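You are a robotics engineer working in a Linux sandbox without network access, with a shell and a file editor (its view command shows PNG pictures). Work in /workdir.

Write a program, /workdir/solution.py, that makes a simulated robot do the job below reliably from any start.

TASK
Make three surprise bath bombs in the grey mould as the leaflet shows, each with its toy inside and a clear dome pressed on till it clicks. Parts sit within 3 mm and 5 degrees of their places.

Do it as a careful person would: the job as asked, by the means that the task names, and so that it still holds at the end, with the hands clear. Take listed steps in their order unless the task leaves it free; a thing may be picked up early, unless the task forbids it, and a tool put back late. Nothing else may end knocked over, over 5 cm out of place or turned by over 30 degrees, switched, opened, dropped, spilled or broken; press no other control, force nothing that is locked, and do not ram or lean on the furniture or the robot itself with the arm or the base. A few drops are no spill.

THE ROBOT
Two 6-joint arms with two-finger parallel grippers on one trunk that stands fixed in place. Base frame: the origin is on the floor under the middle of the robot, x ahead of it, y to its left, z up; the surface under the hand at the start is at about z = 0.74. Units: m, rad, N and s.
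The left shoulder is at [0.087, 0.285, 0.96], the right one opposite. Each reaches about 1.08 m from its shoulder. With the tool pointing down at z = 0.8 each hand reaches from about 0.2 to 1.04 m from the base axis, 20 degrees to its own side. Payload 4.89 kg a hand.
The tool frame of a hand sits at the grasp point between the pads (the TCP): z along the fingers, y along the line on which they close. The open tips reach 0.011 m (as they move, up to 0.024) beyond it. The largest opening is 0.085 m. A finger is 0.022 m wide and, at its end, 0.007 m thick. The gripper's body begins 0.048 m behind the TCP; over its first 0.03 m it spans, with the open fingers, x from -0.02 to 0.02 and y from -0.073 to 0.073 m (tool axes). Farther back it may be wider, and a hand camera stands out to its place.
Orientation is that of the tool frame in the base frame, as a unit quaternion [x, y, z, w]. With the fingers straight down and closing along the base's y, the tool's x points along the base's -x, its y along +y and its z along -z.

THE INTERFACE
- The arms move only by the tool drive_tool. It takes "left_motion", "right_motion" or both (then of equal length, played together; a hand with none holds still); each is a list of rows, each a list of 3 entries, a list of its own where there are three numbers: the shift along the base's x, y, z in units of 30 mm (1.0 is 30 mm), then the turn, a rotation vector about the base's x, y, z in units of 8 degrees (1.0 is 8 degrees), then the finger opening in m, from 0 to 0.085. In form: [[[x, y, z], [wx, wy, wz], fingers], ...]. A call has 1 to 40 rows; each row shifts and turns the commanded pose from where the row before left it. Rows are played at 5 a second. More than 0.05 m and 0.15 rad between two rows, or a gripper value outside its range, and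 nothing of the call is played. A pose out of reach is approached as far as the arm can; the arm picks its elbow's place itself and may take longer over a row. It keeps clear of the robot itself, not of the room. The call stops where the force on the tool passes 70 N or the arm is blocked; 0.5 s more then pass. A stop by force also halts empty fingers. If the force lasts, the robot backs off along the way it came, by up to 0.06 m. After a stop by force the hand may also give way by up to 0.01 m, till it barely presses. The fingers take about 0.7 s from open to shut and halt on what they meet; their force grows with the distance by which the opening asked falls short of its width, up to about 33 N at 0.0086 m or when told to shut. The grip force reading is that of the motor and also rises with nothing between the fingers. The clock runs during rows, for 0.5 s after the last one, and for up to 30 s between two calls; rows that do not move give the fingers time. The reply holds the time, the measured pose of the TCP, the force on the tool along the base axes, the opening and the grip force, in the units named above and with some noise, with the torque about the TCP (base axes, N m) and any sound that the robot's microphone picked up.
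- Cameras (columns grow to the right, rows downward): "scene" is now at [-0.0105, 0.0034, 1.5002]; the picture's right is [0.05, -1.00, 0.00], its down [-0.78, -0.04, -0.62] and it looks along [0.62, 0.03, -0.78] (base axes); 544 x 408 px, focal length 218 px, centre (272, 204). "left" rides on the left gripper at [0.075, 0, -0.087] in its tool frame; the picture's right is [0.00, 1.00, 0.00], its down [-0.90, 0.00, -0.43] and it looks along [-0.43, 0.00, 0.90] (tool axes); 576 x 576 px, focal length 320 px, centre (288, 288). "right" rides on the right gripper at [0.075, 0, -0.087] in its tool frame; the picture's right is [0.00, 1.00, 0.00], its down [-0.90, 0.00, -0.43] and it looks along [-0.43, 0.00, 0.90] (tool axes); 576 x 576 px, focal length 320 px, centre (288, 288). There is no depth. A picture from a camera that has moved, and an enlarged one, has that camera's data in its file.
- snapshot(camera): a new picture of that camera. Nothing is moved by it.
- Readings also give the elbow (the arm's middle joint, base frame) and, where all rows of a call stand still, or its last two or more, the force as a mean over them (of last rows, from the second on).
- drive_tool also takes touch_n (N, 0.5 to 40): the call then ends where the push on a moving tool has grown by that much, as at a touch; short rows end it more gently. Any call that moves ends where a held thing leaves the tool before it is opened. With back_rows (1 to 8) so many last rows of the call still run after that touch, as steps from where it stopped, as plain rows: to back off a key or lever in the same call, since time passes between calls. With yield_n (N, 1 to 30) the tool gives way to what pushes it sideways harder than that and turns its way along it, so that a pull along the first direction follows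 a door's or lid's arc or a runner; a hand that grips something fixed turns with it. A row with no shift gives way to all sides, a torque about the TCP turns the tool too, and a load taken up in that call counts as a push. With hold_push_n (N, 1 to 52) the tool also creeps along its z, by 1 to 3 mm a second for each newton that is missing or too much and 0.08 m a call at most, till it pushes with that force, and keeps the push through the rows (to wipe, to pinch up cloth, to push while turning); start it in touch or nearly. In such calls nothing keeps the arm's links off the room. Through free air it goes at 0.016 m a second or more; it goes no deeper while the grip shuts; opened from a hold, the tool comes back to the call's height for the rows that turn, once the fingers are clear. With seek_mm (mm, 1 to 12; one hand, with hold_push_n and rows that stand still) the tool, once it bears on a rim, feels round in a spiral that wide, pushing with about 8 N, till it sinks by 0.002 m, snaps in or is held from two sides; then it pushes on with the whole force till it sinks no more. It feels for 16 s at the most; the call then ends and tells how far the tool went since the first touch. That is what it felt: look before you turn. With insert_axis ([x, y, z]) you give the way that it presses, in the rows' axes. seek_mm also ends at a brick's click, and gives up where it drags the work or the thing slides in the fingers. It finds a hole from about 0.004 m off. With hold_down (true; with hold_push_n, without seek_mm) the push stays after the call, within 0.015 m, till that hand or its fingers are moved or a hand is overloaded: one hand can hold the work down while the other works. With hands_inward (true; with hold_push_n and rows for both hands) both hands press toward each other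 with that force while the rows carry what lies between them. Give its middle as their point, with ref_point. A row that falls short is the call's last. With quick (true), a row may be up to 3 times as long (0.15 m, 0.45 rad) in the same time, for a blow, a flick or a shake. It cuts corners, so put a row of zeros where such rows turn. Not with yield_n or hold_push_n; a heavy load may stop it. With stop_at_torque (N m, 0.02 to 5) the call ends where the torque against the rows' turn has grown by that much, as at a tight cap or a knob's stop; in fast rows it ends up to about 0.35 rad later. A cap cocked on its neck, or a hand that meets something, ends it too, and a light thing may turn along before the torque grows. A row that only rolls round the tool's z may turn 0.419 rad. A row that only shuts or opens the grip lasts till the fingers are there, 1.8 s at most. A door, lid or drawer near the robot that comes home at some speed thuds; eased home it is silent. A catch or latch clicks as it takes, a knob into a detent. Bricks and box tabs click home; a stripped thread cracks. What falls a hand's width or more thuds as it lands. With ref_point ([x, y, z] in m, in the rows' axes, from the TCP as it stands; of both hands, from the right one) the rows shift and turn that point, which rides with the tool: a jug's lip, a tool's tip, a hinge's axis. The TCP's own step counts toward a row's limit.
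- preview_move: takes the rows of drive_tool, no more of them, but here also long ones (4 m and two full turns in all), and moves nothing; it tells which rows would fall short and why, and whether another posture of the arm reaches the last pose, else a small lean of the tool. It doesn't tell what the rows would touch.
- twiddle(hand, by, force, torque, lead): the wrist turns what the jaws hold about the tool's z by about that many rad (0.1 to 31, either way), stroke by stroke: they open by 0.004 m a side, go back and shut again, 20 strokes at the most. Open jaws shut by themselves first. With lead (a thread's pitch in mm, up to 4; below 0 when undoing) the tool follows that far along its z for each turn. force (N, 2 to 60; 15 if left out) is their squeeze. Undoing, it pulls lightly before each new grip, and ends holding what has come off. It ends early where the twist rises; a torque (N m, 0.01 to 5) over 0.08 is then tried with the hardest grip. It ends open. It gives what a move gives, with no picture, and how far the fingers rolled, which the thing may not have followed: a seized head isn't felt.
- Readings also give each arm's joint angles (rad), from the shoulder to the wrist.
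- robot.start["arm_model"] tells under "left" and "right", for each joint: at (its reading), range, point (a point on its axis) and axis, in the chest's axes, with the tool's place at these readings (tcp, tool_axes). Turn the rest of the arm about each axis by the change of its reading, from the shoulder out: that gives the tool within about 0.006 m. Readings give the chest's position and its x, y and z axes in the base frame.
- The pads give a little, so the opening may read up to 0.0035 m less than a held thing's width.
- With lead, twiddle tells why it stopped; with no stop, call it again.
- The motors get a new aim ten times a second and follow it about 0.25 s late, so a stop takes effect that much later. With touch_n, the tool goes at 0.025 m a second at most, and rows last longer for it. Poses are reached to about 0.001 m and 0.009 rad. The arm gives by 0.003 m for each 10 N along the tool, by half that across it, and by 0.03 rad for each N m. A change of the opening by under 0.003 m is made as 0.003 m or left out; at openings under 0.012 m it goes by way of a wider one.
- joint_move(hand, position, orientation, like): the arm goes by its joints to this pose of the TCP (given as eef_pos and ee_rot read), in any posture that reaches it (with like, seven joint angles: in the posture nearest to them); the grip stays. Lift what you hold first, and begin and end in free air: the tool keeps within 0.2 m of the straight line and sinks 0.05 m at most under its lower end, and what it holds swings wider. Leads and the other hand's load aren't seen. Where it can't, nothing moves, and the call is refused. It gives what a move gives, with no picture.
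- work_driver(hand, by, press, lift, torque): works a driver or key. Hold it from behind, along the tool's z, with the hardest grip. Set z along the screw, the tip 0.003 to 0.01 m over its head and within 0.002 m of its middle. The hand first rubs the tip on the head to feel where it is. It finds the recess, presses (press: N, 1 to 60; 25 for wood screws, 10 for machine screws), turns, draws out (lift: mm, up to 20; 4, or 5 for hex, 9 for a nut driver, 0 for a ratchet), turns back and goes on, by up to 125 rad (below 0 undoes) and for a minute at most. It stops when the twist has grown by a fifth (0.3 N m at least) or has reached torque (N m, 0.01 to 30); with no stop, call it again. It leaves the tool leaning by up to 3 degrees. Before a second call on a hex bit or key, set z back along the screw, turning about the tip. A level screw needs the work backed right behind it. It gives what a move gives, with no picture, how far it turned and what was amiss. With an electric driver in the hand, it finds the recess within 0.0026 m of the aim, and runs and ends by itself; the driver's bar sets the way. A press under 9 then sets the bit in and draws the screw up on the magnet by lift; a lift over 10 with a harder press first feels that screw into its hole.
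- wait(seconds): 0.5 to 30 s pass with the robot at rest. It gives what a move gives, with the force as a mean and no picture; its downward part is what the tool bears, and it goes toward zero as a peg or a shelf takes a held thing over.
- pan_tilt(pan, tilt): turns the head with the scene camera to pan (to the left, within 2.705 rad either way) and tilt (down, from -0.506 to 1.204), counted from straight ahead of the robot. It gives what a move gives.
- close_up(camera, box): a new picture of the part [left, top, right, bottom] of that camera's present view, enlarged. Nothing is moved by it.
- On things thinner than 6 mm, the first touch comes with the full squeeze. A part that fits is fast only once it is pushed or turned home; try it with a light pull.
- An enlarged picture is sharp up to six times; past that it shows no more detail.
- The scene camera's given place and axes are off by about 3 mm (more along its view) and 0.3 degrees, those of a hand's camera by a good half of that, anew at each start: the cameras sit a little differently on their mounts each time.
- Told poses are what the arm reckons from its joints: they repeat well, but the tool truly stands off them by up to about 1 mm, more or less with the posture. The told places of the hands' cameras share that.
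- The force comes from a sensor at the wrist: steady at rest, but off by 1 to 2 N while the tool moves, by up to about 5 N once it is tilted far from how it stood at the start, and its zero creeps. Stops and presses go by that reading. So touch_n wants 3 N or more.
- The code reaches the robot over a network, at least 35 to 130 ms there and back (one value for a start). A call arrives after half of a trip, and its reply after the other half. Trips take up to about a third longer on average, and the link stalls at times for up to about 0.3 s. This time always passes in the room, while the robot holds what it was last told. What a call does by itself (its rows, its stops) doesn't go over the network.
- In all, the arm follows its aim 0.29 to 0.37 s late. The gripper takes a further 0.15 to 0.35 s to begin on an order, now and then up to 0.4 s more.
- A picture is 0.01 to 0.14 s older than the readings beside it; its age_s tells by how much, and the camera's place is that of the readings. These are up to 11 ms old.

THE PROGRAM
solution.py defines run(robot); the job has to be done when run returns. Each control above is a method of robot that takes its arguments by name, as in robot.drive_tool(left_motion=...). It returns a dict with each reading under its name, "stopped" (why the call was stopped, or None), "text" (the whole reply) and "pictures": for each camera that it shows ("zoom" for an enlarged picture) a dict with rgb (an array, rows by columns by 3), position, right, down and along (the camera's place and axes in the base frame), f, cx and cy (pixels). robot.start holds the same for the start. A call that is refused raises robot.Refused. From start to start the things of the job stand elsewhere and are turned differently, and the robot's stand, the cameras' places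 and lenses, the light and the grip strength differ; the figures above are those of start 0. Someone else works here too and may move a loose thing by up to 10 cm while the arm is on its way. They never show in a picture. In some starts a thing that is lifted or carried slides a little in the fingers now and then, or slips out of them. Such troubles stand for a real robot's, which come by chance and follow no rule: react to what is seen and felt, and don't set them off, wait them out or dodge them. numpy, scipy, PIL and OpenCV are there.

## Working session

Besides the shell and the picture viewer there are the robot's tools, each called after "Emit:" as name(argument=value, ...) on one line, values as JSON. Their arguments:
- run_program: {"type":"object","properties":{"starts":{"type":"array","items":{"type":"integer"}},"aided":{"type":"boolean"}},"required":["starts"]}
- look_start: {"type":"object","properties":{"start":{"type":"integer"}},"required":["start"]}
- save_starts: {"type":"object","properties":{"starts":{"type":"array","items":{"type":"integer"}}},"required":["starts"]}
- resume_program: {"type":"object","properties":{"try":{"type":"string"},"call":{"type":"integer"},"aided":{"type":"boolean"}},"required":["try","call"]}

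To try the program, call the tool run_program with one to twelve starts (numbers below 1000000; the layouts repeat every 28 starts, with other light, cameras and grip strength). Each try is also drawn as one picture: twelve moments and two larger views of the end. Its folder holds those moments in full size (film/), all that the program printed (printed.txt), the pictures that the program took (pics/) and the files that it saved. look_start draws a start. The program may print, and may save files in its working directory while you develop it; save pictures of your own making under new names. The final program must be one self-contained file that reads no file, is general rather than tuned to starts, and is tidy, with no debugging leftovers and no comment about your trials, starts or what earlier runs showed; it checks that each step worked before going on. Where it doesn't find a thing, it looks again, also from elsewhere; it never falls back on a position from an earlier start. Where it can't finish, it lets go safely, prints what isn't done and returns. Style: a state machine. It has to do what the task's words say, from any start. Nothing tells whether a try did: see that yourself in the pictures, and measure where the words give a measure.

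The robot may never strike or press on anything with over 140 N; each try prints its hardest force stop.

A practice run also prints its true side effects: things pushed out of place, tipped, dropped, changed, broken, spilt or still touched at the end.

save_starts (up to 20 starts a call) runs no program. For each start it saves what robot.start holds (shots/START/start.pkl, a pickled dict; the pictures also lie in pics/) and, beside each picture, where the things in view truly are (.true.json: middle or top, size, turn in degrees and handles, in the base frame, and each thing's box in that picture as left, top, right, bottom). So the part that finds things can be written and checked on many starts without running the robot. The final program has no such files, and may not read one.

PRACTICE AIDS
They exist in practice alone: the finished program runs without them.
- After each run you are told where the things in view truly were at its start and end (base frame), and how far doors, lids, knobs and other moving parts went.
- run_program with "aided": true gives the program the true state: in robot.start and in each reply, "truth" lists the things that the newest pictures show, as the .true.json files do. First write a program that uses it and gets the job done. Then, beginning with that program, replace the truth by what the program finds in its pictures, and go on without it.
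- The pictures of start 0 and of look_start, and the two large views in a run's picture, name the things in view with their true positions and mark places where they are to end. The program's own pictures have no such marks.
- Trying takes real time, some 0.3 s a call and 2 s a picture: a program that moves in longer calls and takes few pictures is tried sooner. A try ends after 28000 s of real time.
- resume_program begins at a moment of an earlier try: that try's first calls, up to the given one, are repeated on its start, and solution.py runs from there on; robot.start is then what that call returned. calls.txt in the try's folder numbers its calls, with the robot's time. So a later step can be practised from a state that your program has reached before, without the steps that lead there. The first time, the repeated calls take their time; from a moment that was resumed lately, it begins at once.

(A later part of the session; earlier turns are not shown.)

```bash
cd /workdir && cat src/3_hand.py
```

```text
# ---------------------------------------------------------------- hands

class Trouble(Exception):
    """A move or a check did not go as it should."""


def pointing_down(yaw):
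    """The tool's rotation with the fingers down; at yaw 0 the camera is on the robot's side."""
    return turn(Z, yaw) @ np.diag([-1.0, 1.0, -1.0])


class Hand:
    """One arm with its gripper and camera."""

    CAMERA = np.array([75.0, 0.0, -87.0])
    OPEN, WRIST, REACH = 85, 242, 820

    def __init__(self, robot, name, side):
        self.robot, self.name, self.side = robot, name, side
        model = robot.start["arm_model"][name]
        self.base = np.add(model["point"][0], robot.start["chest position"]) * 1000
        self.elbow_out = abs(np.subtract(model["tcp"], model["point"][0]) @ model["axis"][1]) * 1000
        self.camera_offset = np.zeros(3)
        self.asked, self.held, self.clicked = self.OPEN, None, False
        self.read(robot.start)
        self.lens = View(robot.start["pictures"][name], self.pose, None)

    def read(self, reply):
        self.pose = Pose(np.array(reply[self.name + "_eef_pos"]) * 1000,
                         Rotation.from_quat(reply[self.name + "_ee_rot"]).as_matrix())
        self.width = reply[self.name + "_width"] * 1000
        sounds = [line for line in reply["text"].splitlines() if line.startswith("heard")]
        self.clicked |= any("snap" in line or "click" in line for line in sounds)

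    def wrist(self, pose):
        """The arm's bearing and the roll of its last joint at a tool pose."""
        out = (pose.p - self.WRIST * pose.axis - self.base)[:2]
        bearing = np.degrees(np.arctan2(out[1], out[0]) + self.side * np.arcsin(min(1, self.elbow_out / norm(out))))
        ahead = np.cross(pose.axis, turn(Z, bearing) @ Y)
        return bearing, np.degrees(np.arctan2(np.cross(ahead, pose.R[:, 0]) @ pose.axis, -ahead @ pose.R[:, 0]))

    def wrist_joints(self, pose):
        """Where the wrist's last two bends lie at a tool pose."""
        ahead = unit(np.cross(pose.axis, turn(Z, self.wrist(pose)[0]) @ Y))
        return pose.p - self.WRIST * pose.axis - np.outer((0, 100), ahead)

    def spare_reach(self, pose):
        """By how much the upper arm and forearm could still stretch at a tool pose."""
        span = norm(self.wrist_joints(pose)[1] - self.base)
        return self.REACH - np.sqrt(max(0, span ** 2 - self.elbow_out ** 2))

    def way(self, start, goal, step=35.0):
        """Poses on the straight way to a goal, rolling the way round that the wrist allows."""
        ends = []
        for pose in (start, goal):
            lean, about = swing(-Z, pose.axis), sum(self.wrist(pose))
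            yaw = Pose(R=lean.T @ pose.R @ pointing_down(0)).yaw
            ends.append(np.r_[pose.p, turn_vector(lean), about + wrap(yaw - about)])
        change = ends[1] - ends[0]
        count = int(max(norm(change[:3]) / step, (norm(change[3:6]) + abs(change[6])) / 7.5)) + 1
        return [Pose(v[:3], turn(v[3:6], norm(v[3:6])) @ pointing_down(v[6]))
                for v in np.linspace(*ends, count + 1)[1:]]

    def rows(self, poses):
        return [[list((b.p - a.p) / 30), list(turn_vector(b.R @ a.R.T) / 8), self.asked / 1000]
                for a, b in zip([self.pose] + poses, poses)]

    def can_reach(self, pose):
        try:
            text = self.robot.preview_move(**{self.name + "_motion": self.rows(self.way(self.pose, pose)[-40:])})["text"]
        except self.robot.Refused:
            return False
        return "fall short" not in text

    def drive(self, poses, **options):
        """Plays the poses and returns the last reply; a lost load is a trouble."""
        poses = poses + poses[-1:]
        while poses:
            batch, poses = poses[:40], poses[40:]
            reply = self.robot.drive_tool(**{self.name + "_motion": self.rows(batch)}, **options)
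            self.read(reply)
            if self.held and self.width < self.asked + 1:
                self.held = None
                raise Trouble("it slipped out")
            if reply["stopped"]:
                break
        return reply

    def follow(self, poses):
        """Goes through free air."""
        stopped = self.drive(poses)["stopped"]
        if not stopped and norm(self.pose.p - poses[-1].p) > 3:
            stopped = self.drive(self.way(self.pose, poses[-1]))["stopped"]
        if stopped or norm(self.pose.p - poses[-1].p) > 6:
            raise Trouble("the hand was held up")

    def go(self, goal, step=35.0):
        self.follow(self.way(self.pose, goal, step))

    def shift(self, by, step=10.0):
        self.go(self.pose.moved(by), step)

    def feel(self, goal, force, step):
        """Goes toward a goal till it touches; returns the reply."""
        return self.drive(self.way(self.pose, goal, step), touch_n=force)

    def fingers(self, opening):
        if opening != self.asked:
            self.asked = opening
            self.drive([self.pose] * 3)

    def cloud(self):
        """Points on the hand and on what it holds, in the tool frame."""
        points = gripper(round(self.width)).cloud
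        return np.concatenate([points, self.held.pose(self.held.shape.cloud)]) if self.held else points

    def viewpoint(self, point, yaw, slant, height):
        """The tool pose whose camera is so high over a point and sees it at that slant."""
        R = pointing_down(yaw)
        return Pose(point + height * (Z + R[:, 0] * np.tan(np.radians(slant))) - R @ self.CAMERA, R)

    def snapshot(self):
        picture = self.robot.snapshot(camera=self.name)["pictures"][self.name]
        return View(picture, self.pose, self.width, self.camera_offset)

    def close_up(self, *balls):
        """An enlarged view that holds the given (centre, radius) balls."""
        points = np.concatenate([centre + radius * np.r_[np.eye(3), -np.eye(3)] for centre, radius in balls])
        pixels = self.lens.project(self.lens.tool(self.pose.local(points)))
        half = np.clip(np.ptp(pixels, axis=0).max() / 2, 24, self.lens.size.min() / 2)
        middle = np.clip((pixels.min(0) + pixels.max(0)) / 2, half, self.lens.size - half)
        box = [float(v) for v in np.clip(np.r_[middle - half, middle + half], 0, np.tile(self.lens.size, 2))]
        picture = self.robot.close_up(camera=self.name, box=box)["pictures"]["zoom"]
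        return View(picture, self.pose, self.width, self.camera_offset)


class Hold(namedtuple("Hold", "shape pose width")):
    """A shape between the pads: its pose in the tool frame and its width there."""

    @property
    def squeeze(self):
        """The opening that grips it firmly."""
        return {LOWER: 44, UPPER: 44, DOME: 51}.get(self.shape, 6)


# ---------------------------------------------------------------- the table

class Scene:
    """What is known of the table: where things are, and how much room there is between them."""

    DEPTH = 275     # from the leaflet's foot to the table's front edge

    def __init__(self, boards, mould, leaflet_foot):
        self.boards, self.mould, self.back = boards, mould, leaflet_foot
        self.parts, self.seated = [], {}

    def others(self, *left_out):
        return [part for part in self.parts if part.pose and part not in left_out]

    def place_mould(self, pose):
        self.mould.pose = pose
        for part, in_mould in self.seated.items():
            part.pose = pose @ in_mould

    def ground(self, points):
        """The distance from the table, the boards and the mould."""
        table = box_distance(points, (self.back - self.DEPTH, -2000, 0), (2000, 2000, TABLE))
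        return np.min([table] + [thing.distance(points) for thing in self.boards + [self.mould]], 0)

    def height(self, x, y):
        """The level of the table, board or mould at a place."""
        return max(TABLE, TABLE + 20 - self.ground(np.array([x, y, TABLE + 20])) // 0.5 * 0.5)

    def behind(self, points):
        """The distance from the leaning leaflet and the tall things that stand beside it."""
        x, z = points[..., 0] - self.back, points[..., 2] - TABLE
        return np.minimum(0.81 * (0.72 * z - x), np.maximum(17 - x, z - 150))

    def crowding(self, points, *left_out):
        """A cost that grows as the points come near anything; from 20 on they would strike it."""
        low = points[points[:, 2] < TABLE + 90]
        gap = self.behind(points).min()
        cost = max(0, 8 - gap) * 0.8 + max(0, -gap) * 2
        if len(low):
            gap = self.ground(low).min()
            cost += max(0, 2 - gap) + max(0, 0.7 - gap) * 30
            for part in self.others(*left_out):
                near = low[norm(low - part.centre) < 55]
                gap = part.distance(near).min() if len(near) else np.inf
                cost += max(0, 9 - gap) * 0.5 + max(0, 2.5 - gap) * 4
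        return cost

    def rest(self, shape, pose, sight):
        """Moves a measured pose along the line of sight till the shape lies on what is under it."""
        gap = self.ground(pose(shape.cloud)).min()
        lies_flat = pose.tilt < 3 or isinstance(shape, Toy)
        return pose.moved(sight * gap / -sight[2]) if lies_flat and abs(gap) < 3.5 else pose

    def refresh(self, views, left_out=(), barred=(), strict=True):
        """Finds anew the loose parts that are not where they were, or were not found yet."""
        chart = Chart(views, TABLE + 18)
        loose = [part for part in self.parts if part not in self.seated and part not in left_out]
        scores = {}
        for part in loose:
            if part.colour in scores:
                continue
            if part.shape is DOME:
                scores[None] = Chart(views, TABLE + 7).rims(27.4)
            else:
                scores[part.colour] = chart.blobs(part.colour, *((7, 16) if part.colour in TOYS else (20, 30)))
        seen = chart.mean_in_ring(chart.seen, 0, 30)
        for part in loose:
            if part.pose:
                around = norm(chart.CELLS - part.centre[:2]) < 14
                if around.any() and seen[around].min() > 0.97 and scores[part.colour][around].max() < self.least(part):
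                    part.pose = None
        for part in loose:
            if not part.pose:
                free = (chart.CELLS[..., 0] < self.back + 30) & (chart.CELLS[..., 0] > self.back - 290)
                for other in self.others():
                    if other.colour == part.colour or (strict and other.colour in LOOK_ALIKES.get(part.colour, ())):
                        free &= norm(chart.CELLS - other.centre[:2]) > other.shape.radius + 0.6 * part.shape.radius
                if strict and part.colour in ("white", "frog", None):
                    free &= self.mould.distance(np.insert(chart.CELLS, 2, TABLE, -1)) > 8
                for place in barred:
                    free &= norm(chart.CELLS - place[:2]) > 20
                for _, (x, y) in chart.peaks(scores[part.colour] * free, self.least(part), 30, 1):
                    part.pose = Pose((x, y, self.height(x, y)))

    @staticmethod
    def least(part):
        """The score from which a part counts as seen."""
        return 0.68 if part.shape is DOME else 0.55 if part.colour == "white" else 0.4


# ---------------------------------------------------------------- grips

Grip = namedtuple("Grip", "hold opening put_down")
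APPROACH, MOST_LEAN = 55.0, 62.0

# For each round shape: its width between the pads, the heights of its straight wall, the height of
# the fingertips and the leans for setting it in, and the tilt from which it still falls upright.
Walls = namedtuple("Walls", "width band tips leans rights")
WALLS = {LOWER: Walls(47.7, (15, 24), 13, (0, 15, 30), 70), UPPER: Walls(48, (0, 9), 2.5, (0, 12), 50),
         DOME: Walls(55, (10, 28), 12, (0, 15, 30), 30)}


def cheapest(options, further_cost, count=1):
    """The best of (cost, option) pairs, working out the dear further cost only where it matters."""
    best = []
    for cost, option in sorted(options, key=lambda pair: pair[0]):
        if len(best) >= count and cost >= best[count - 1][0]:
            break
        best = sorted(best + [(cost + further_cost(option), option)], key=lambda pair: pair[0])
    return best[:count]


def hold_with_tips_at(shape, R, tips, width):
    """The hold in which the tool has rotation R and its fingertips at a point, in the shape's frame."""
    return Hold(shape, Pose(tips - R[:, 2] * tip_reach(width), R).inverse(), width)


def lean_cost(tool):
    return (angle_between(tool.axis, -Z) / 25) ** 2


def posture_cost(hand, tool):
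    roll = abs(hand.wrist(tool)[1])
    return lean_cost(tool) + roll / 120 + max(0, roll - 150) * 2 + max(0, 35 - hand.spare_reach(tool)) * 2


def room_cost(scene, hand, tool, hold, opening, *left_out):
    """The cost of crowding for a hand that comes in open and then shuts, or the reverse."""
    wide, shut = gripper(opening).cloud, gripper(round(hold.width)).cloud
    points = [shut, wide] + [wide[wide[:, 2] > -45] - Z * back for back in (15, 30, 45)]
    joints = hand.wrist_joints(tool)
    gap = min(scene.ground(joints).min() - 40, scene.behind(joints).min()) - 65
    return scene.crowding(tool(np.concatenate(points)), *left_out) + max(0, -gap)


def closings(shape):
    """For each way of closing on a shape: the tool's yaw in its frame, its width, and a cost for being less sure."""
    if shape in WALLS:
        return [(spin, WALLS[shape].width, 0) for spin in range(0, 360, 15)]
    return [(spin + half_turn, width, cost) for half_turn in (0, 180)
            for spin, width, cost in ((0, 16.2, 0), (36.4, 18.8, 8), (90, 23.0, 1.5), (143.6, 18.8, 8))]


def head_holds(shape):
    """Holds across a toy's head, which stands out of the shell that it sits in."""
    return [hold_with_tips_at(shape, pointing_down(spin), Z * 16.5, 14.0) for spin in (0, 180)]


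def seating_grips(shape):
    """Grips from above with which a part can go straight into its seat, with their costs."""
    height, leans = (WALLS[shape].tips, WALLS[shape].leans) if shape in WALLS else (8, (0,))
    for (spin, width, risk), lean, (margin, cost) in product(
            closings(shape), {side * lean for lean in leans for side in (1, -1)}, ((14, 0), (8, 1.5))):
        tips = Z * (height + 11 * abs(np.sin(np.radians(lean))))
        hold = hold_with_tips_at(shape, pointing_down(spin) @ turn(Y, lean), tips, width)
        yield risk + cost + abs(lean) / 3, Grip(hold, round(width) + margin, None)
    if shape not in WALLS:
        yield from ((12, Grip(hold, 26, None)) for hold in head_holds(shape))


def rests(part, along):
    """Which way of the part may be up when it is set down, and at what cost.

    It is let go upright or about to fall upright, else on its side, else as it lies now.
    """
    rights = WALLS[part.shape].rights if part.shape in WALLS else 0
    tilts = [(share * rights, 4 * share ** 2) for share in ((0, 0.5, -0.5, 1, -1) if rights else (0,))]
    if part.pose.tilt > 100 and rights < 45:
        tilts += [(90, 14), (-90, 14)]
    ups = [(turn(np.cross(Z, along), tilt) @ Z, cost) for tilt, cost in tilts]
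    return ups + [(part.pose.R[2], 30)] * (part.pose.tilt > 45)


def turning_grips(scene, part):
    """Slanted grips for setting a part down again, better placed than it is now, with their costs."""
    shape = part.shape
    band = WALLS[shape].band if shape in WALLS else (0, shape.SHOULDER)
    wall = np.array(list(product(np.linspace(-7, 7, 8), np.linspace(*band, 8))))
    shifts = np.array(list(product(range(-8, 9, 2), (0,), range(-6, 11))))
    for (spin, width, risk), slant in product(closings(shape), range(-165, 181, 15)):
        R, along = pointing_down(spin) @ turn(Y, slant), turn(Z, spin) @ X
        if angle_between(part.pose.R @ R[:, 2], -Z) > MOST_LEAN or abs(part.pose.R[2] @ R[:, 1]) > 0.6:
            continue
        tips = Z * np.mean(band) + shifts @ R.T
        fingers = product((-11, 11), np.outer((1, -1), (width / 2, width / 2 + 13)).ravel(), (0, -6, -12, -18))
        corners = tips[:, None] + np.array(list(fingers)) @ R.T
        on_pad = (wall @ [along, Z] - tips[:, None]) @ R
        share = np.mean((np.abs(on_pad[..., 0]) < 10) & (on_pad[..., 2] < -0.5), 1) - norm(shifts) / 500
        share *= scene.ground(part.pose(corners)).min(1) > 2
        for up, cost in rests(part, along):
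            floor, level = (shape.cloud @ up).min(), swing(up, Z)
            shares = share * ((corners @ up).min(1) > floor + 2)
            if shares.max() > 0.2 and angle_between(R[:, 2], -up) < (81 if shape in WALLS else MOST_LEAN):
                hold = hold_with_tips_at(shape, R, tips[shares.argmax()], width)
                rest = Pose(-(level @ shape.centre) * (1, 1, 0) - floor * Z, level)
                tool, points = rest @ hold.pose.inverse(), gripper(round(width)).cloud
                needs_edge = tool(points[points[:, 2] < -50])[:, 2].min() < 10
                cost += 16 - 8 * shares.max() + risk + lean_cost(tool) + 6 * needs_edge
                if shape in WALLS or not needs_edge:
                    yield cost, Grip(hold, round(width) + 12, rest)


def plan_grips(scene, hand, part, seat):
    """The best ways of taking hold of a part that belongs in the seat, as (cost, grip)."""
    def ranked(grips):
        tools = [part.pose @ grip.hold.pose.inverse() for _, grip in grips]
        options = [(cost + posture_cost(hand, tool) + 3 * max(0, angle_between(tool.axis, -Z) - MOST_LEAN), grip)
                   for (cost, grip), tool in zip(grips, tools)]
        return cheapest(options, lambda grip: room_cost(
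            scene, hand, part.pose @ grip.hold.pose.inverse(), grip.hold, grip.opening, part), 6)

    grips = [(cost + (part.shape not in WALLS) * posture_cost(hand, seat @ grip.hold.pose.inverse()), grip)
             for cost, grip in seating_grips(part.shape)]
    best = ranked(grips)
    return best if best[0][0] < 8 else ranked(grips + list(turning_grips(scene, part)))


def free_spots(scene, part, near):
    """Level places with room round them where a part may be set down, with their costs."""
    ring = np.concatenate([circle(r, count=16)[0] for r in (15, 30)])
    for x, y in product(scene.back - np.arange(60, 221, 20), np.arange(-480, 481, 30)):
        spot = np.array([x, y, scene.height(x, y)])
        gaps = scene.ground(spot + ring + Z * 3)
        room = min([60] + [norm(spot[:2] - other.centre[:2]) - other.shape.radius for other in scene.others(part)])
        if np.ptp(gaps) < 1 and spot[2] < TABLE + 9 and room > part.shape.radius + 16:
            yield norm(spot - near) / 120 + (60 - room) / 15 + 3 * (x < scene.back - 200), spot


def plan_put_down(scene, hand, part, hold, opening, rest):
    """The best tool poses for setting a held part down as in the pose rest, its top toward the robot if it lies."""
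    points = gripper(round(hold.width)).cloud
    options, tips = [], points[points[:, 2] > 0]
    for (cost, spot), yaw in product(free_spots(scene, part, hand.pose.p), range(0, 360, 30)):
        lying = Pose(spot, turn(Z, yaw)) @ rest
        tool = lying @ hold.pose.inverse()
        tool = tool.moved(Z * max(0, spot[2] + 1.5 - tool(tips)[:, 2].min()))
        options.append((cost + 6 * lying.axis[0] * (rest.tilt > 80) + posture_cost(hand, tool), tool))
    return cheapest(options, lambda tool: room_cost(scene, hand, tool, hold, opening, part), 8)


def plan_seating(scene, hand, part, seat, below):
    """The turn about its axis, the opening and the tool pose for letting the held part go in its seat."""
    hold, options = hand.held, []
    for spin, (margin, cost) in product(range(0, 360, 15) if part.shape in WALLS else (0,), ((12, 0), (7, 1.5))):
        tool = seat @ Pose(R=turn(Z, spin)) @ hold.pose.inverse()
        options.append((cost + posture_cost(hand, tool), (spin, round(hold.width) + margin, tool)))
    return cheapest(options, lambda o: room_cost(scene, hand, o[2], hold, o[1], part, *below))[0][1]
```

```bash
cd /workdir && cat src/4_job.py
```

```text
# ---------------------------------------------------------------- the job

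Step = namedtuple("Step", "hand part cup below")
Seating = namedtuple("Seating", "level lead force jam follows")

# For each kind of part: its foot's level over the table when seated, the last way that is felt
# slowly, the force that ends it, how far short of the seat a touch means that it has caught, and
# how much its seat goes by the shell below rather than by the cup.
SEATING = {LOWER: Seating(7.5, 8, 4, 3.5, 0), UPPER: Seating(31.5, 7, 5, 2.2, 1), DOME: Seating(12.7, 8, 8, 1.6, 0),
           **{shape: Seating(19.5, 11, 3, 3.0, 0.5) for shape in TOYS.values()}}
CLEAR = TABLE + 73
NUDGES = np.concatenate([[np.zeros(3)], circle(1.4, count=6)[0], circle(2.6, count=12)[0]])
TRIES = 7


class Job:
    """The state machine: each state is a method that returns the next one."""

    def __init__(self, robot):
        self.left, self.right = Hand(robot, "left", 1), Hand(robot, "right", -1)
        self.scene, self.steps, self.step, self.grip = None, [], None, None
        self.failures, self.pressed, self.barred = Counter(), set(), []

    @property
    def hand(self):
        return self.step.hand

    @property
    def part(self):
        return self.step.part

    def run(self):
        state = self.survey
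        while state:
            try:
                state = state()
            except (Trouble, self.left.robot.Refused) as trouble:
                print(f"{self.part.name if self.step else 'survey'}: {trouble}")
                self.failures[self.step] += 1
                state = self.recover if self.step and self.failures[self.step] < 2 * TRIES else self.finish

    # ---- moves and looks that the states share

    def travel(self, hand, goal):
        """Goes to a pose by a way that keeps the hand and its load over everything on the table."""
        cloud, behind, step = hand.cloud(), self.scene.behind, 20.0 if hand.held else 35.0
        room = min(8, *(behind(pose(cloud)).min() for pose in (hand.pose, goal))) - 2
        stops = [hand.pose]
        for pose in [hand.pose] * 2 + hand.way(hand.pose, goal, 0.9 * step):
            lift = max(0, CLEAR - pose(cloud)[:, 2].min())
            while lift < 150 and behind(pose(cloud) + Z * lift).min() < room:
                lift += 10
            stops.append(pose.moved(Z * lift))
        stops += [stops[-1], goal]
        hand.follow([pose for a, b in zip(stops, stops[1:]) for pose in hand.way(a, b, step)])

    def park(self, hand):
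        rest = Pose((400, hand.side * 480, 1030), pointing_down(0))
        if norm(hand.pose.p - rest.p) > 20:
            self.travel(hand, rest)

    def let_go(self, opening):
        hand = self.hand
        self.part.pose, hand.held = hand.pose @ hand.held.pose, None
        hand.fingers(opening)
        hand.shift(-APPROACH * hand.pose.axis, 15)

    def screens(self, *left_out):
        """The things that may hide others from a camera."""
        things = [self.scene.mould] + [part for part in self.scene.seated if part.shape is not DOME]
        return [thing for thing in things if thing not in left_out]

    def search(self):
        """Looks over the table from one place after another till the part turns up."""
        hand, scene = self.hand, self.scene
        hand.fingers(hand.OPEN)
        x, y = np.clip(hand.pose.p[0], scene.back - 200, scene.back - 60), hand.pose.p[1]
        places = [(x, y)] + [(scene.back - back, hand.side * out) for back in (70, 170) for out in (300, 450, 100, -120)]
        for x, y in places:
            self.travel(hand, hand.viewpoint(np.array([x, y, TABLE]), 0, 10, 330))
            view = hand.snapshot()
            scene.refresh([view], barred=self.barred)
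            scene.refresh([view], [part for part in scene.parts if part is not self.part], self.barred, strict=False)
            if self.part.pose:
                return
        self.barred.clear()
        self.failures[self.step] += 2
        raise Trouble("not found")

    def follow_mould(self, view, in_the_way=()):
        """Measures the mould anew; returns whether it is still about where it was."""
        mould = self.scene.mould
        screens = self.screens(mould) + list(in_the_way)
        pose, support = refine(MOULD, mould.pose, [view], (3, 3, 0.01, 0.01, 0.01, 2), (4, 2.5, 2, 2), screens)
        if support > 0.6:
            self.scene.place_mould(pose)
        return support > 0.6

    def search_mould(self):
        hand, scene = self.hand, self.scene
        x, y, _ = scene.mould.centre
        for yaw, aside in ((0, 0), (60, -80), (-60, 80)):
            self.travel(hand, hand.viewpoint(np.array([x, y + aside, TABLE]), yaw, -5, 380))
            view = hand.snapshot()
            chart = Chart([view], TABLE + MOULD.TOP)
            pose = find_mould(chart, chart.CELLS[..., 0] < scene.back)
            if pose:
                scene.place_mould(pose)
                if self.follow_mould(view):
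                    return
        raise Trouble("the mould is not to be seen")

    def seat(self):
        """The pose in which the part belongs."""
        place = MOULD.CUPS[self.step.cup] + Z * SEATING[self.part.shape].level
        return self.scene.mould.pose @ Pose(place, turn(Z, TOY_HEADING))

    def off_seat(self, pose):
        return pose(self.part.shape.centre) - self.seat()(self.part.shape.centre)

    def sits(self, pose):
        """Whether the part is down in its seat; a toy may stand anywhere on its shell's floor."""
        off = self.off_seat(pose)
        return abs(off[2]) < 3 and pose.tilt < 4 and norm(off[:2]) < (8 if self.part.colour in TOYS else 2.8)

    def accept(self, pose):
        """Notes a part that sits and gives the next state; a toy may still have to be set right."""
        part, seat, off = self.part, self.seat(), self.off_seat(pose) * (1, 1, 0)
        part.pose = Pose(seat.p + off, turn(Z, pose.yaw))
        if part.colour in TOYS:
            if norm(off) > 1.3 + 0.2 * self.failures[self.step] or abs(wrap(pose.yaw - seat.yaw)) > 3:
                return self.adjust
        self.scene.seated[part] = self.scene.mould.pose.inverse() @ part.pose
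        return self.next_step

    # ---- states

    def survey(self):
        hands, views = (self.left, self.right), []
        for x, out in ((590, 290), (650, 200), (520, 360)):
            for hand in hands:
                hand.go(Pose((x, hand.side * out, 1090), pointing_down(0)))
                views.append(hand.snapshot())
            chart = Chart(views, TABLE + 9)
            boards = [pose for pose in (find_board(chart, views, hand.side) for hand in hands) if pose]
            if len(boards) == 2:
                back = find_leaflet_foot(Chart(views, TABLE), max(pose.p[0] for pose in boards) + BOARD.HALF[0])
                mould = find_mould(chart, chart.CELLS[..., 0] < back)
                if mould:
                    self.scene = Scene([Thing("board", BOARD, pose=pose) for pose in boards],
                                       Thing("mould", MOULD, pose=mould), back)
                    self.list_steps()
                    self.scene.refresh(views)
                    return self.calibrate
        raise Trouble("the boards and the mould are not to be seen")

    def list_steps(self):
        lowers = [Thing(f"{row[0]} lower shell", LOWER, row[0]) for row in RECIPE]
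        toys = [Thing(row[1], TOYS[row[1]], row[1]) for row in RECIPE]
        uppers = [Thing(f"{row[2]} upper shell", UPPER, row[2]) for row in RECIPE]
        domes = [Thing(f"dome for the {row[0]} cup", DOME) for row in RECIPE]
        layers = (lowers, toys, uppers, domes)
        self.scene.parts = lowers + uppers + domes + toys
        self.steps = [Step(hand, layers[level][cup], cup, tuple(layer[cup] for layer in layers[:level]))
                      for level, hand in enumerate((self.left, self.right) * 2) for cup in range(3)]

    def calibrate(self):
        """Finds each camera's true place from the pads, then looks at its side of the table again."""
        scene = self.scene
        for hand, board in zip((self.right, self.left), scene.boards[::-1]):
            offsets = []
            for opening, yaw in ((70, 0), (50, 0), (66, 40), (54, -40), (60, 80)):
                hand.fingers(opening)
                self.travel(hand, hand.viewpoint(board.centre, yaw, 36, 190))
                picture = hand.robot.snapshot(camera=hand.name)["pictures"][hand.name]
                offset, support = camera_error(View(picture, hand.pose, None), hand.width)
                if support > 0.85:
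                    offsets.append(offset)
                if len(offsets) == 2:
                    break
            hand.camera_offset = np.mean(offsets, 0) if offsets else np.zeros(3)
            hand.fingers(hand.OPEN)
            self.travel(hand, hand.viewpoint(board.centre - Y * hand.side * 60, 0, 6, 360))
            view = hand.snapshot()
            board.pose = refine(BOARD, board.pose, [view], (5, 5, 0.01, 0.01, 0.01, 3), (6, 4, 2, 2)).pose
            scene.place_mould(refine(MOULD, scene.mould.pose, [view], (5, 5, 0.01, 0.01, 0.01, 3), (7, 4, 2, 2)).pose)
            scene.refresh([view])
            if hand is self.right:
                self.park(hand)
        return self.next_step

    def next_step(self):
        seated = self.scene.seated
        for step in self.steps:
            done = step.part in (self.pressed if step.part.shape is DOME else seated)
            if not done and self.failures[step] < TRIES and all(part in seated for part in step.below):
                if step != self.step:
                    self.barred.clear()
                self.step = step
                self.park(self.left if step.hand is self.right else self.right)
                return self.press if step.part in seated else self.locate
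        return self.finish

    def locate(self):
        """Measures the part in close-ups from two sides."""
        hand, part, scene = self.hand, self.part, self.scene
        searched = not part.pose
        if searched:
            self.search()
        hand.fingers(hand.OPEN)
        near, views = part.centre, []
        in_mould = scene.mould.distance(near) < 25
        for yaw in sorted((-40, 40), key=lambda a: abs(a - sum(hand.wrist(hand.pose)))):
            self.travel(hand, hand.viewpoint(near, yaw, 22 if in_mould and part.colour in TOYS else 36, TABLE + 192 - near[2]))
            views.append(hand.close_up((near, part.shape.radius * 1.25 + 14)))
        measure = measure_toy if part.colour in TOYS else measure_round
        pose, support = measure(part, near, views, self.screens())
        if support < 0.66:
            part.pose = None
            if searched:
                self.barred.append(near)
                raise Trouble("what was seen is not the part")
            return self.locate
        if part.shape is not DOME and self.sits(pose):
            return self.accept(pose)
        if pose.tilt < 3:
            pose = pose.turned(swing(pose.axis, Z), pose(part.shape.centre))
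        part.pose = scene.rest(part.shape, pose, unit(sum(unit(near - view.eye) for view in views)))
        if part.shape in (LOWER, UPPER) and pose.tilt < 3 and support > 0.85 and not in_mould:
            hand.camera_offset = hand.camera_offset + Z * 0.8 * (pose.p[2] - part.pose.p[2])
            part.pose = Pose((*pose.p[:2], part.pose.p[2]), pose.R)
        return self.approach

    def approach(self):
        """Chooses a grip, goes to stand over the part and looks whether all is still as it was."""
        hand, part, scene = self.hand, self.part, self.scene
        for _ in range(3):
            grips = [grip for _, grip in plan_grips(scene, hand, part, self.seat())]
            self.grip = grip = next((g for g in grips if hand.can_reach(part.pose @ g.hold.pose.inverse())), None)
            if not grip:
                raise Trouble("out of reach")
            tool = part.pose @ grip.hold.pose.inverse()
            cost = room_cost(scene, hand, tool, grip.hold, grip.opening, part)
            if cost > 45:
                raise Trouble("no room for the hand")
            self.travel(hand, tool.moved(-APPROACH * tool.axis))
            view, zoom = hand.snapshot(), hand.close_up((part.centre, part.shape.radius + 12))
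            pose, support = find_again(part, zoom, self.screens())
            if support < 0.38 or norm(pose.p - part.pose.p) > 3:
                part.pose = None
                scene.refresh([view])
                raise Trouble("it has been moved")
            part.pose = pose
            scene.refresh([view], [part])
            if room_cost(scene, hand, tool, grip.hold, grip.opening, part) < cost + 4:
                break
        return self.grasp

    def take(self, hold, opening):
        """Comes down round the part and shuts the fingers on it."""
        hand, part = self.hand, self.part
        tool = part.pose @ hold.pose.inverse()
        hand.fingers(opening)
        hand.go(tool.moved(-45 * tool.axis))
        if hand.feel(tool, 5, 4)["stopped"] and norm(hand.pose.p - tool.p) > 2.5:
            raise Trouble("a finger met something")
        hand.fingers(hold.squeeze)
        if abs(hand.width - hold.width) > 2.6:
            raise Trouble("the grip missed")
        in_hand = hand.pose.inverse() @ part.pose
        hand.held = hold._replace(pose=hold.pose.moved((in_hand.p - hold.pose.p) * (1, 0, 1)))

    def grasp(self):
        self.take(self.grip.hold, self.grip.opening)
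        self.part.pose = None
        self.hand.shift(Z * 25, 6)
        return self.put_down if self.grip.put_down else self.aim

    def put_down(self):
        """Sets the held part down on a free place, from where it is taken afresh."""
        hand, hold = self.hand, self.hand.held
        rest, opening = self.grip.put_down or Pose(), round(hold.width) + 12
        tools = [tool for cost, tool in plan_put_down(self.scene, hand, self.part, hold, opening, rest) if cost < 45]
        tool = next((t for t in tools if hand.can_reach(t)), None)
        if not tool:
            raise Trouble("no place to set it down")
        self.travel(hand, tool.moved(Z * 30))
        if not hand.feel(tool.moved(Z * 5), 4, 4)["stopped"]:
            hand.feel(tool.moved(-Z * 2), 3, 0.7)
        self.let_go(opening)
        self.failures[self.step] += 0.5
        return self.next_step

    def aim(self):
        """Carries the part to its cup and measures both, the one in the hand and what lies below."""
        hand, part, scene, below = self.hand, self.part, self.scene, self.step.below
        for looked_round in (False, True):
            spin, opening, tool = plan_seating(scene, hand, part, self.seat(), below)
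            hover = tool.moved(-30 * unit(tool.R[:, 0] * (1, 1, 0)))
            self.travel(hand, hover.moved(Z * (CLEAR - hover(hand.cloud())[:, 2].min())))
            load = Thing(part.name, part.shape, pose=hand.pose @ hand.held.pose)
            in_the_way = [load] if part.shape is not DOME else []
            if self.follow_mould(hand.snapshot(), in_the_way):
                break
            if looked_round:
                raise Trouble("the mould cannot be made out")
            self.search_mould()
        seat = self.seat()
        view = hand.close_up((load.centre, part.shape.radius + 9), (seat(Z * 8), 30))
        self.measure_load(view)
        aside = np.zeros(3)
        for base in below[-1:] if part.shape is DOME else below[::-1]:
            screens = self.screens(base) + in_the_way
            pose, support = find_again(base, view, screens)
            if support < 0.4 or colour_share(base, pose, [view], screens) < 0.3:
                del scene.seated[base]
                raise Trouble(f"the {base.name} is not in its place")
            trust = np.clip((support - 0.5) * 2.5, 0, 0.8)
            aside = (trust * pose.p + (1 - trust) * base.pose.p - seat.p) * (1, 1, 0)
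        tool = seat @ Pose(R=turn(Z, spin)) @ hand.held.pose.inverse()
        return lambda: self.set_in(tool, aside, opening)

    def measure_load(self, view):
        """Corrects where the part sits between the pads."""
        hand, shape = self.hand, self.part.shape
        expected, best = hand.pose @ hand.held.pose, Fit(None, 0.0)
        fine = (1.8, 1.8) if shape is DOME else (1, 0.6, 0.6)      # a dome gives in the grip
        for sink, tip in product((0, 5, 10), (0, 20, -20)):
            start = expected.turned(turn(hand.pose.R[:, 1], tip), hand.pose(Z * 15)).moved(sink * hand.pose.axis)
            start = slide_onto(shape, start, [view], 6)
            fit = refine(shape, start, [view], (4, 2, 4, 4, 12, 5), (2.5, 1.8, *fine), frame=hand.pose.R)
            if fit.support > best.support + 0.02:
                best = fit
            if best.support > 0.85:
                break
        if best.support < 0.55:
            raise Trouble("it cannot be made out in the hand")
        if abs((best.pose.p - expected.p) @ hand.pose.axis) < 2.2 and angle_between(best.pose.axis, expected.axis) < 6:
            best = refine(shape, best.pose, [view], (2, 1, 0.25, 1, 1.5, 2), fine, frame=hand.pose.R, anchor=expected)
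        hand.held = hand.held._replace(pose=hand.pose.inverse() @ best.pose)
        if angle_between(best.pose.axis, expected.axis) > 25:
            raise Trouble("it has tipped in the hand")

    def set_in(self, tool, aside, opening):
        """Lowers the part into its seat by feel, a little to one side where it catches.

        The shell below lies so much aside of the cup's middle. The part comes down in line with that
        shell, lest it be brushed and tipped, and ends as far aside as its kind of seat asks.
        """
        hand, part = self.hand, self.part
        seating, beyond, shorts = SEATING[part.shape], 1.5, []
        if part.colour in TOYS:
            lip = self.step.below[0].pose.p[2] + LOWER.height
            tips = tool(gripper(round(hand.width)).cloud)[:, 2].min()
            tool, beyond = tool.moved(Z * max(0, lip + 1 - tips)), 0
        hand.go(Pose((*(tool.p + aside)[:2], hand.pose.p[2]), tool.R), 20)
        hand.clicked = False
        for nudge in NUDGES:
            entry, goal = tool.moved(nudge + aside), tool.moved(nudge + aside * seating.follows)
            if not hand.feel(entry.moved(Z * seating.lead), 6, 4)["stopped"]:
                way = [goal.moved(Z * height) for height in np.arange(seating.lead, -beyond - 0.35, -0.7)]
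                hand.drive(way[:1] + way, touch_n=seating.force)
            if part.shape is DOME and seating.jam < hand.pose.p[2] - goal.p[2] < seating.lead:
                hand.drive([hand.pose], hold_push_n=8, seek_mm=3)
            shorts.append(hand.pose.p[2] - goal.p[2])
            if shorts[-1] < np.clip(np.median(shorts) - 1.8, seating.jam, seating.jam + 1.5):
                self.let_go(opening)
                return self.check
            hand.go(Pose((*hand.pose.p[:2], max(hand.pose.p[2] + 3, goal.p[2] + seating.lead)), tool.R))
        raise Trouble("it does not go in")

    def check(self):
        """Looks whether the part sits as it should; one that does not is set right or taken again."""
        hand, part = self.hand, self.part
        centre, is_toy = self.seat()(part.shape.centre), part.colour in TOYS
        hand.fingers(hand.OPEN)
        self.travel(hand, hand.viewpoint(centre, sum(hand.wrist(hand.pose)), 10 if is_toy else 30, TABLE + 195 - centre[2]))
        if not self.follow_mould(hand.snapshot(), [part] * (part.shape is not DOME)):
            self.search_mould()
            raise Trouble("the mould has been moved")
        seat, best = self.seat(), Fit(None, -1.0)
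        centre = seat(part.shape.centre)
        view = hand.close_up((centre, part.shape.radius + 14))
        for yaw in (0, 12, -12) if is_toy else (0,):
            start = slide_level(part.shape, seat.turned(turn(Z, yaw), centre), view, 7, self.screens())
            fit = refine(part.shape, start, [view], (2, 2, 1.5 if part.shape is DOME else 0.3, 4, 4, 8),
                         screens=self.screens())
            best = max(best, fit, key=lambda fit: fit.support)
            if best.support > 0.85:
                break
        if best.support < 0.6 or not self.sits(best.pose):
            raise Trouble("it does not sit right")
        return self.accept(best.pose)

    def adjust(self):
        """Takes a toy in its shell by the head and sets it in the middle, facing the right way."""
        hand, seat = self.hand, self.seat()
        self.failures[self.step] += 0.5
        if self.failures[self.step] > TRIES:
            raise Trouble("it will not stay in the middle")
        hold = min(head_holds(self.part.shape), key=lambda hold: sum(
            posture_cost(hand, pose @ hold.pose.inverse()) for pose in (self.part.pose, seat)))
        self.grip = Grip(hold, 32, None)
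        self.travel(hand, (self.part.pose @ hold.pose.inverse()).moved(Z * APPROACH))
        self.take(hold, 32)
        tool = seat @ hand.held.pose.inverse()
        hand.shift(Z * 2.5, 1.5)
        hand.go(tool.moved(Z * 2.5), 1.5)
        hand.feel(tool, 3, 0.7)
        self.let_go(26)
        return self.check

    def press(self):
        """Pushes on the dome's top with shut fingers till it clicks."""
        hand, part = self.hand, self.part
        hand.fingers(0)
        top = Pose(part.pose.p + Z * (DOME.height + tip_reach(0)), pointing_down(sum(hand.wrist(hand.pose))))
        self.travel(hand, top.moved(Z * 16))
        for force in (24, 32, 40):
            hand.go(top.moved(Z * 4))
            hand.feel(top.moved(-Z * 18), force, 0.8)
            hand.drive([top.moved(Z * 16)])
            if hand.clicked:
                self.pressed.add(part)
                return self.next_step
        del self.scene.seated[part]
        raise Trouble("no click")

    def recover(self):
        """Gets the hand free and empty again after a trouble."""
        hand = self.hand
        if hand.held:
            return self.put_down
        if hand.asked < hand.width - 1:
            hand.fingers(min(hand.OPEN, round(hand.width) + 12))
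        if hand.pose(hand.cloud())[:, 2].min() < CLEAR - 10:
            hand.shift(-APPROACH * hand.pose.axis, 15)
        return self.next_step

    def finish(self):
        for hand in (self.left, self.right):
            try:
                if hand.held:
                    hand.feel(hand.pose.moved(-Z * 150), 4, 4)
                    self.let_go(hand.OPEN)
                if self.scene:
                    self.park(hand)
            except (Trouble, hand.robot.Refused) as trouble:
                print(f"{hand.name} hand: {trouble}")
        seated = self.scene.seated if self.scene else {}
        missing = [step.part.name for step in self.steps
                   if step.part not in (self.pressed if step.part.shape is DOME else seated)]
        if self.steps and not missing:
            print("All three bath bombs are made.")
        else:
            print("Not done:", ", ".join(missing) or "everything")


def run(robot):
    Job(robot).run()
```

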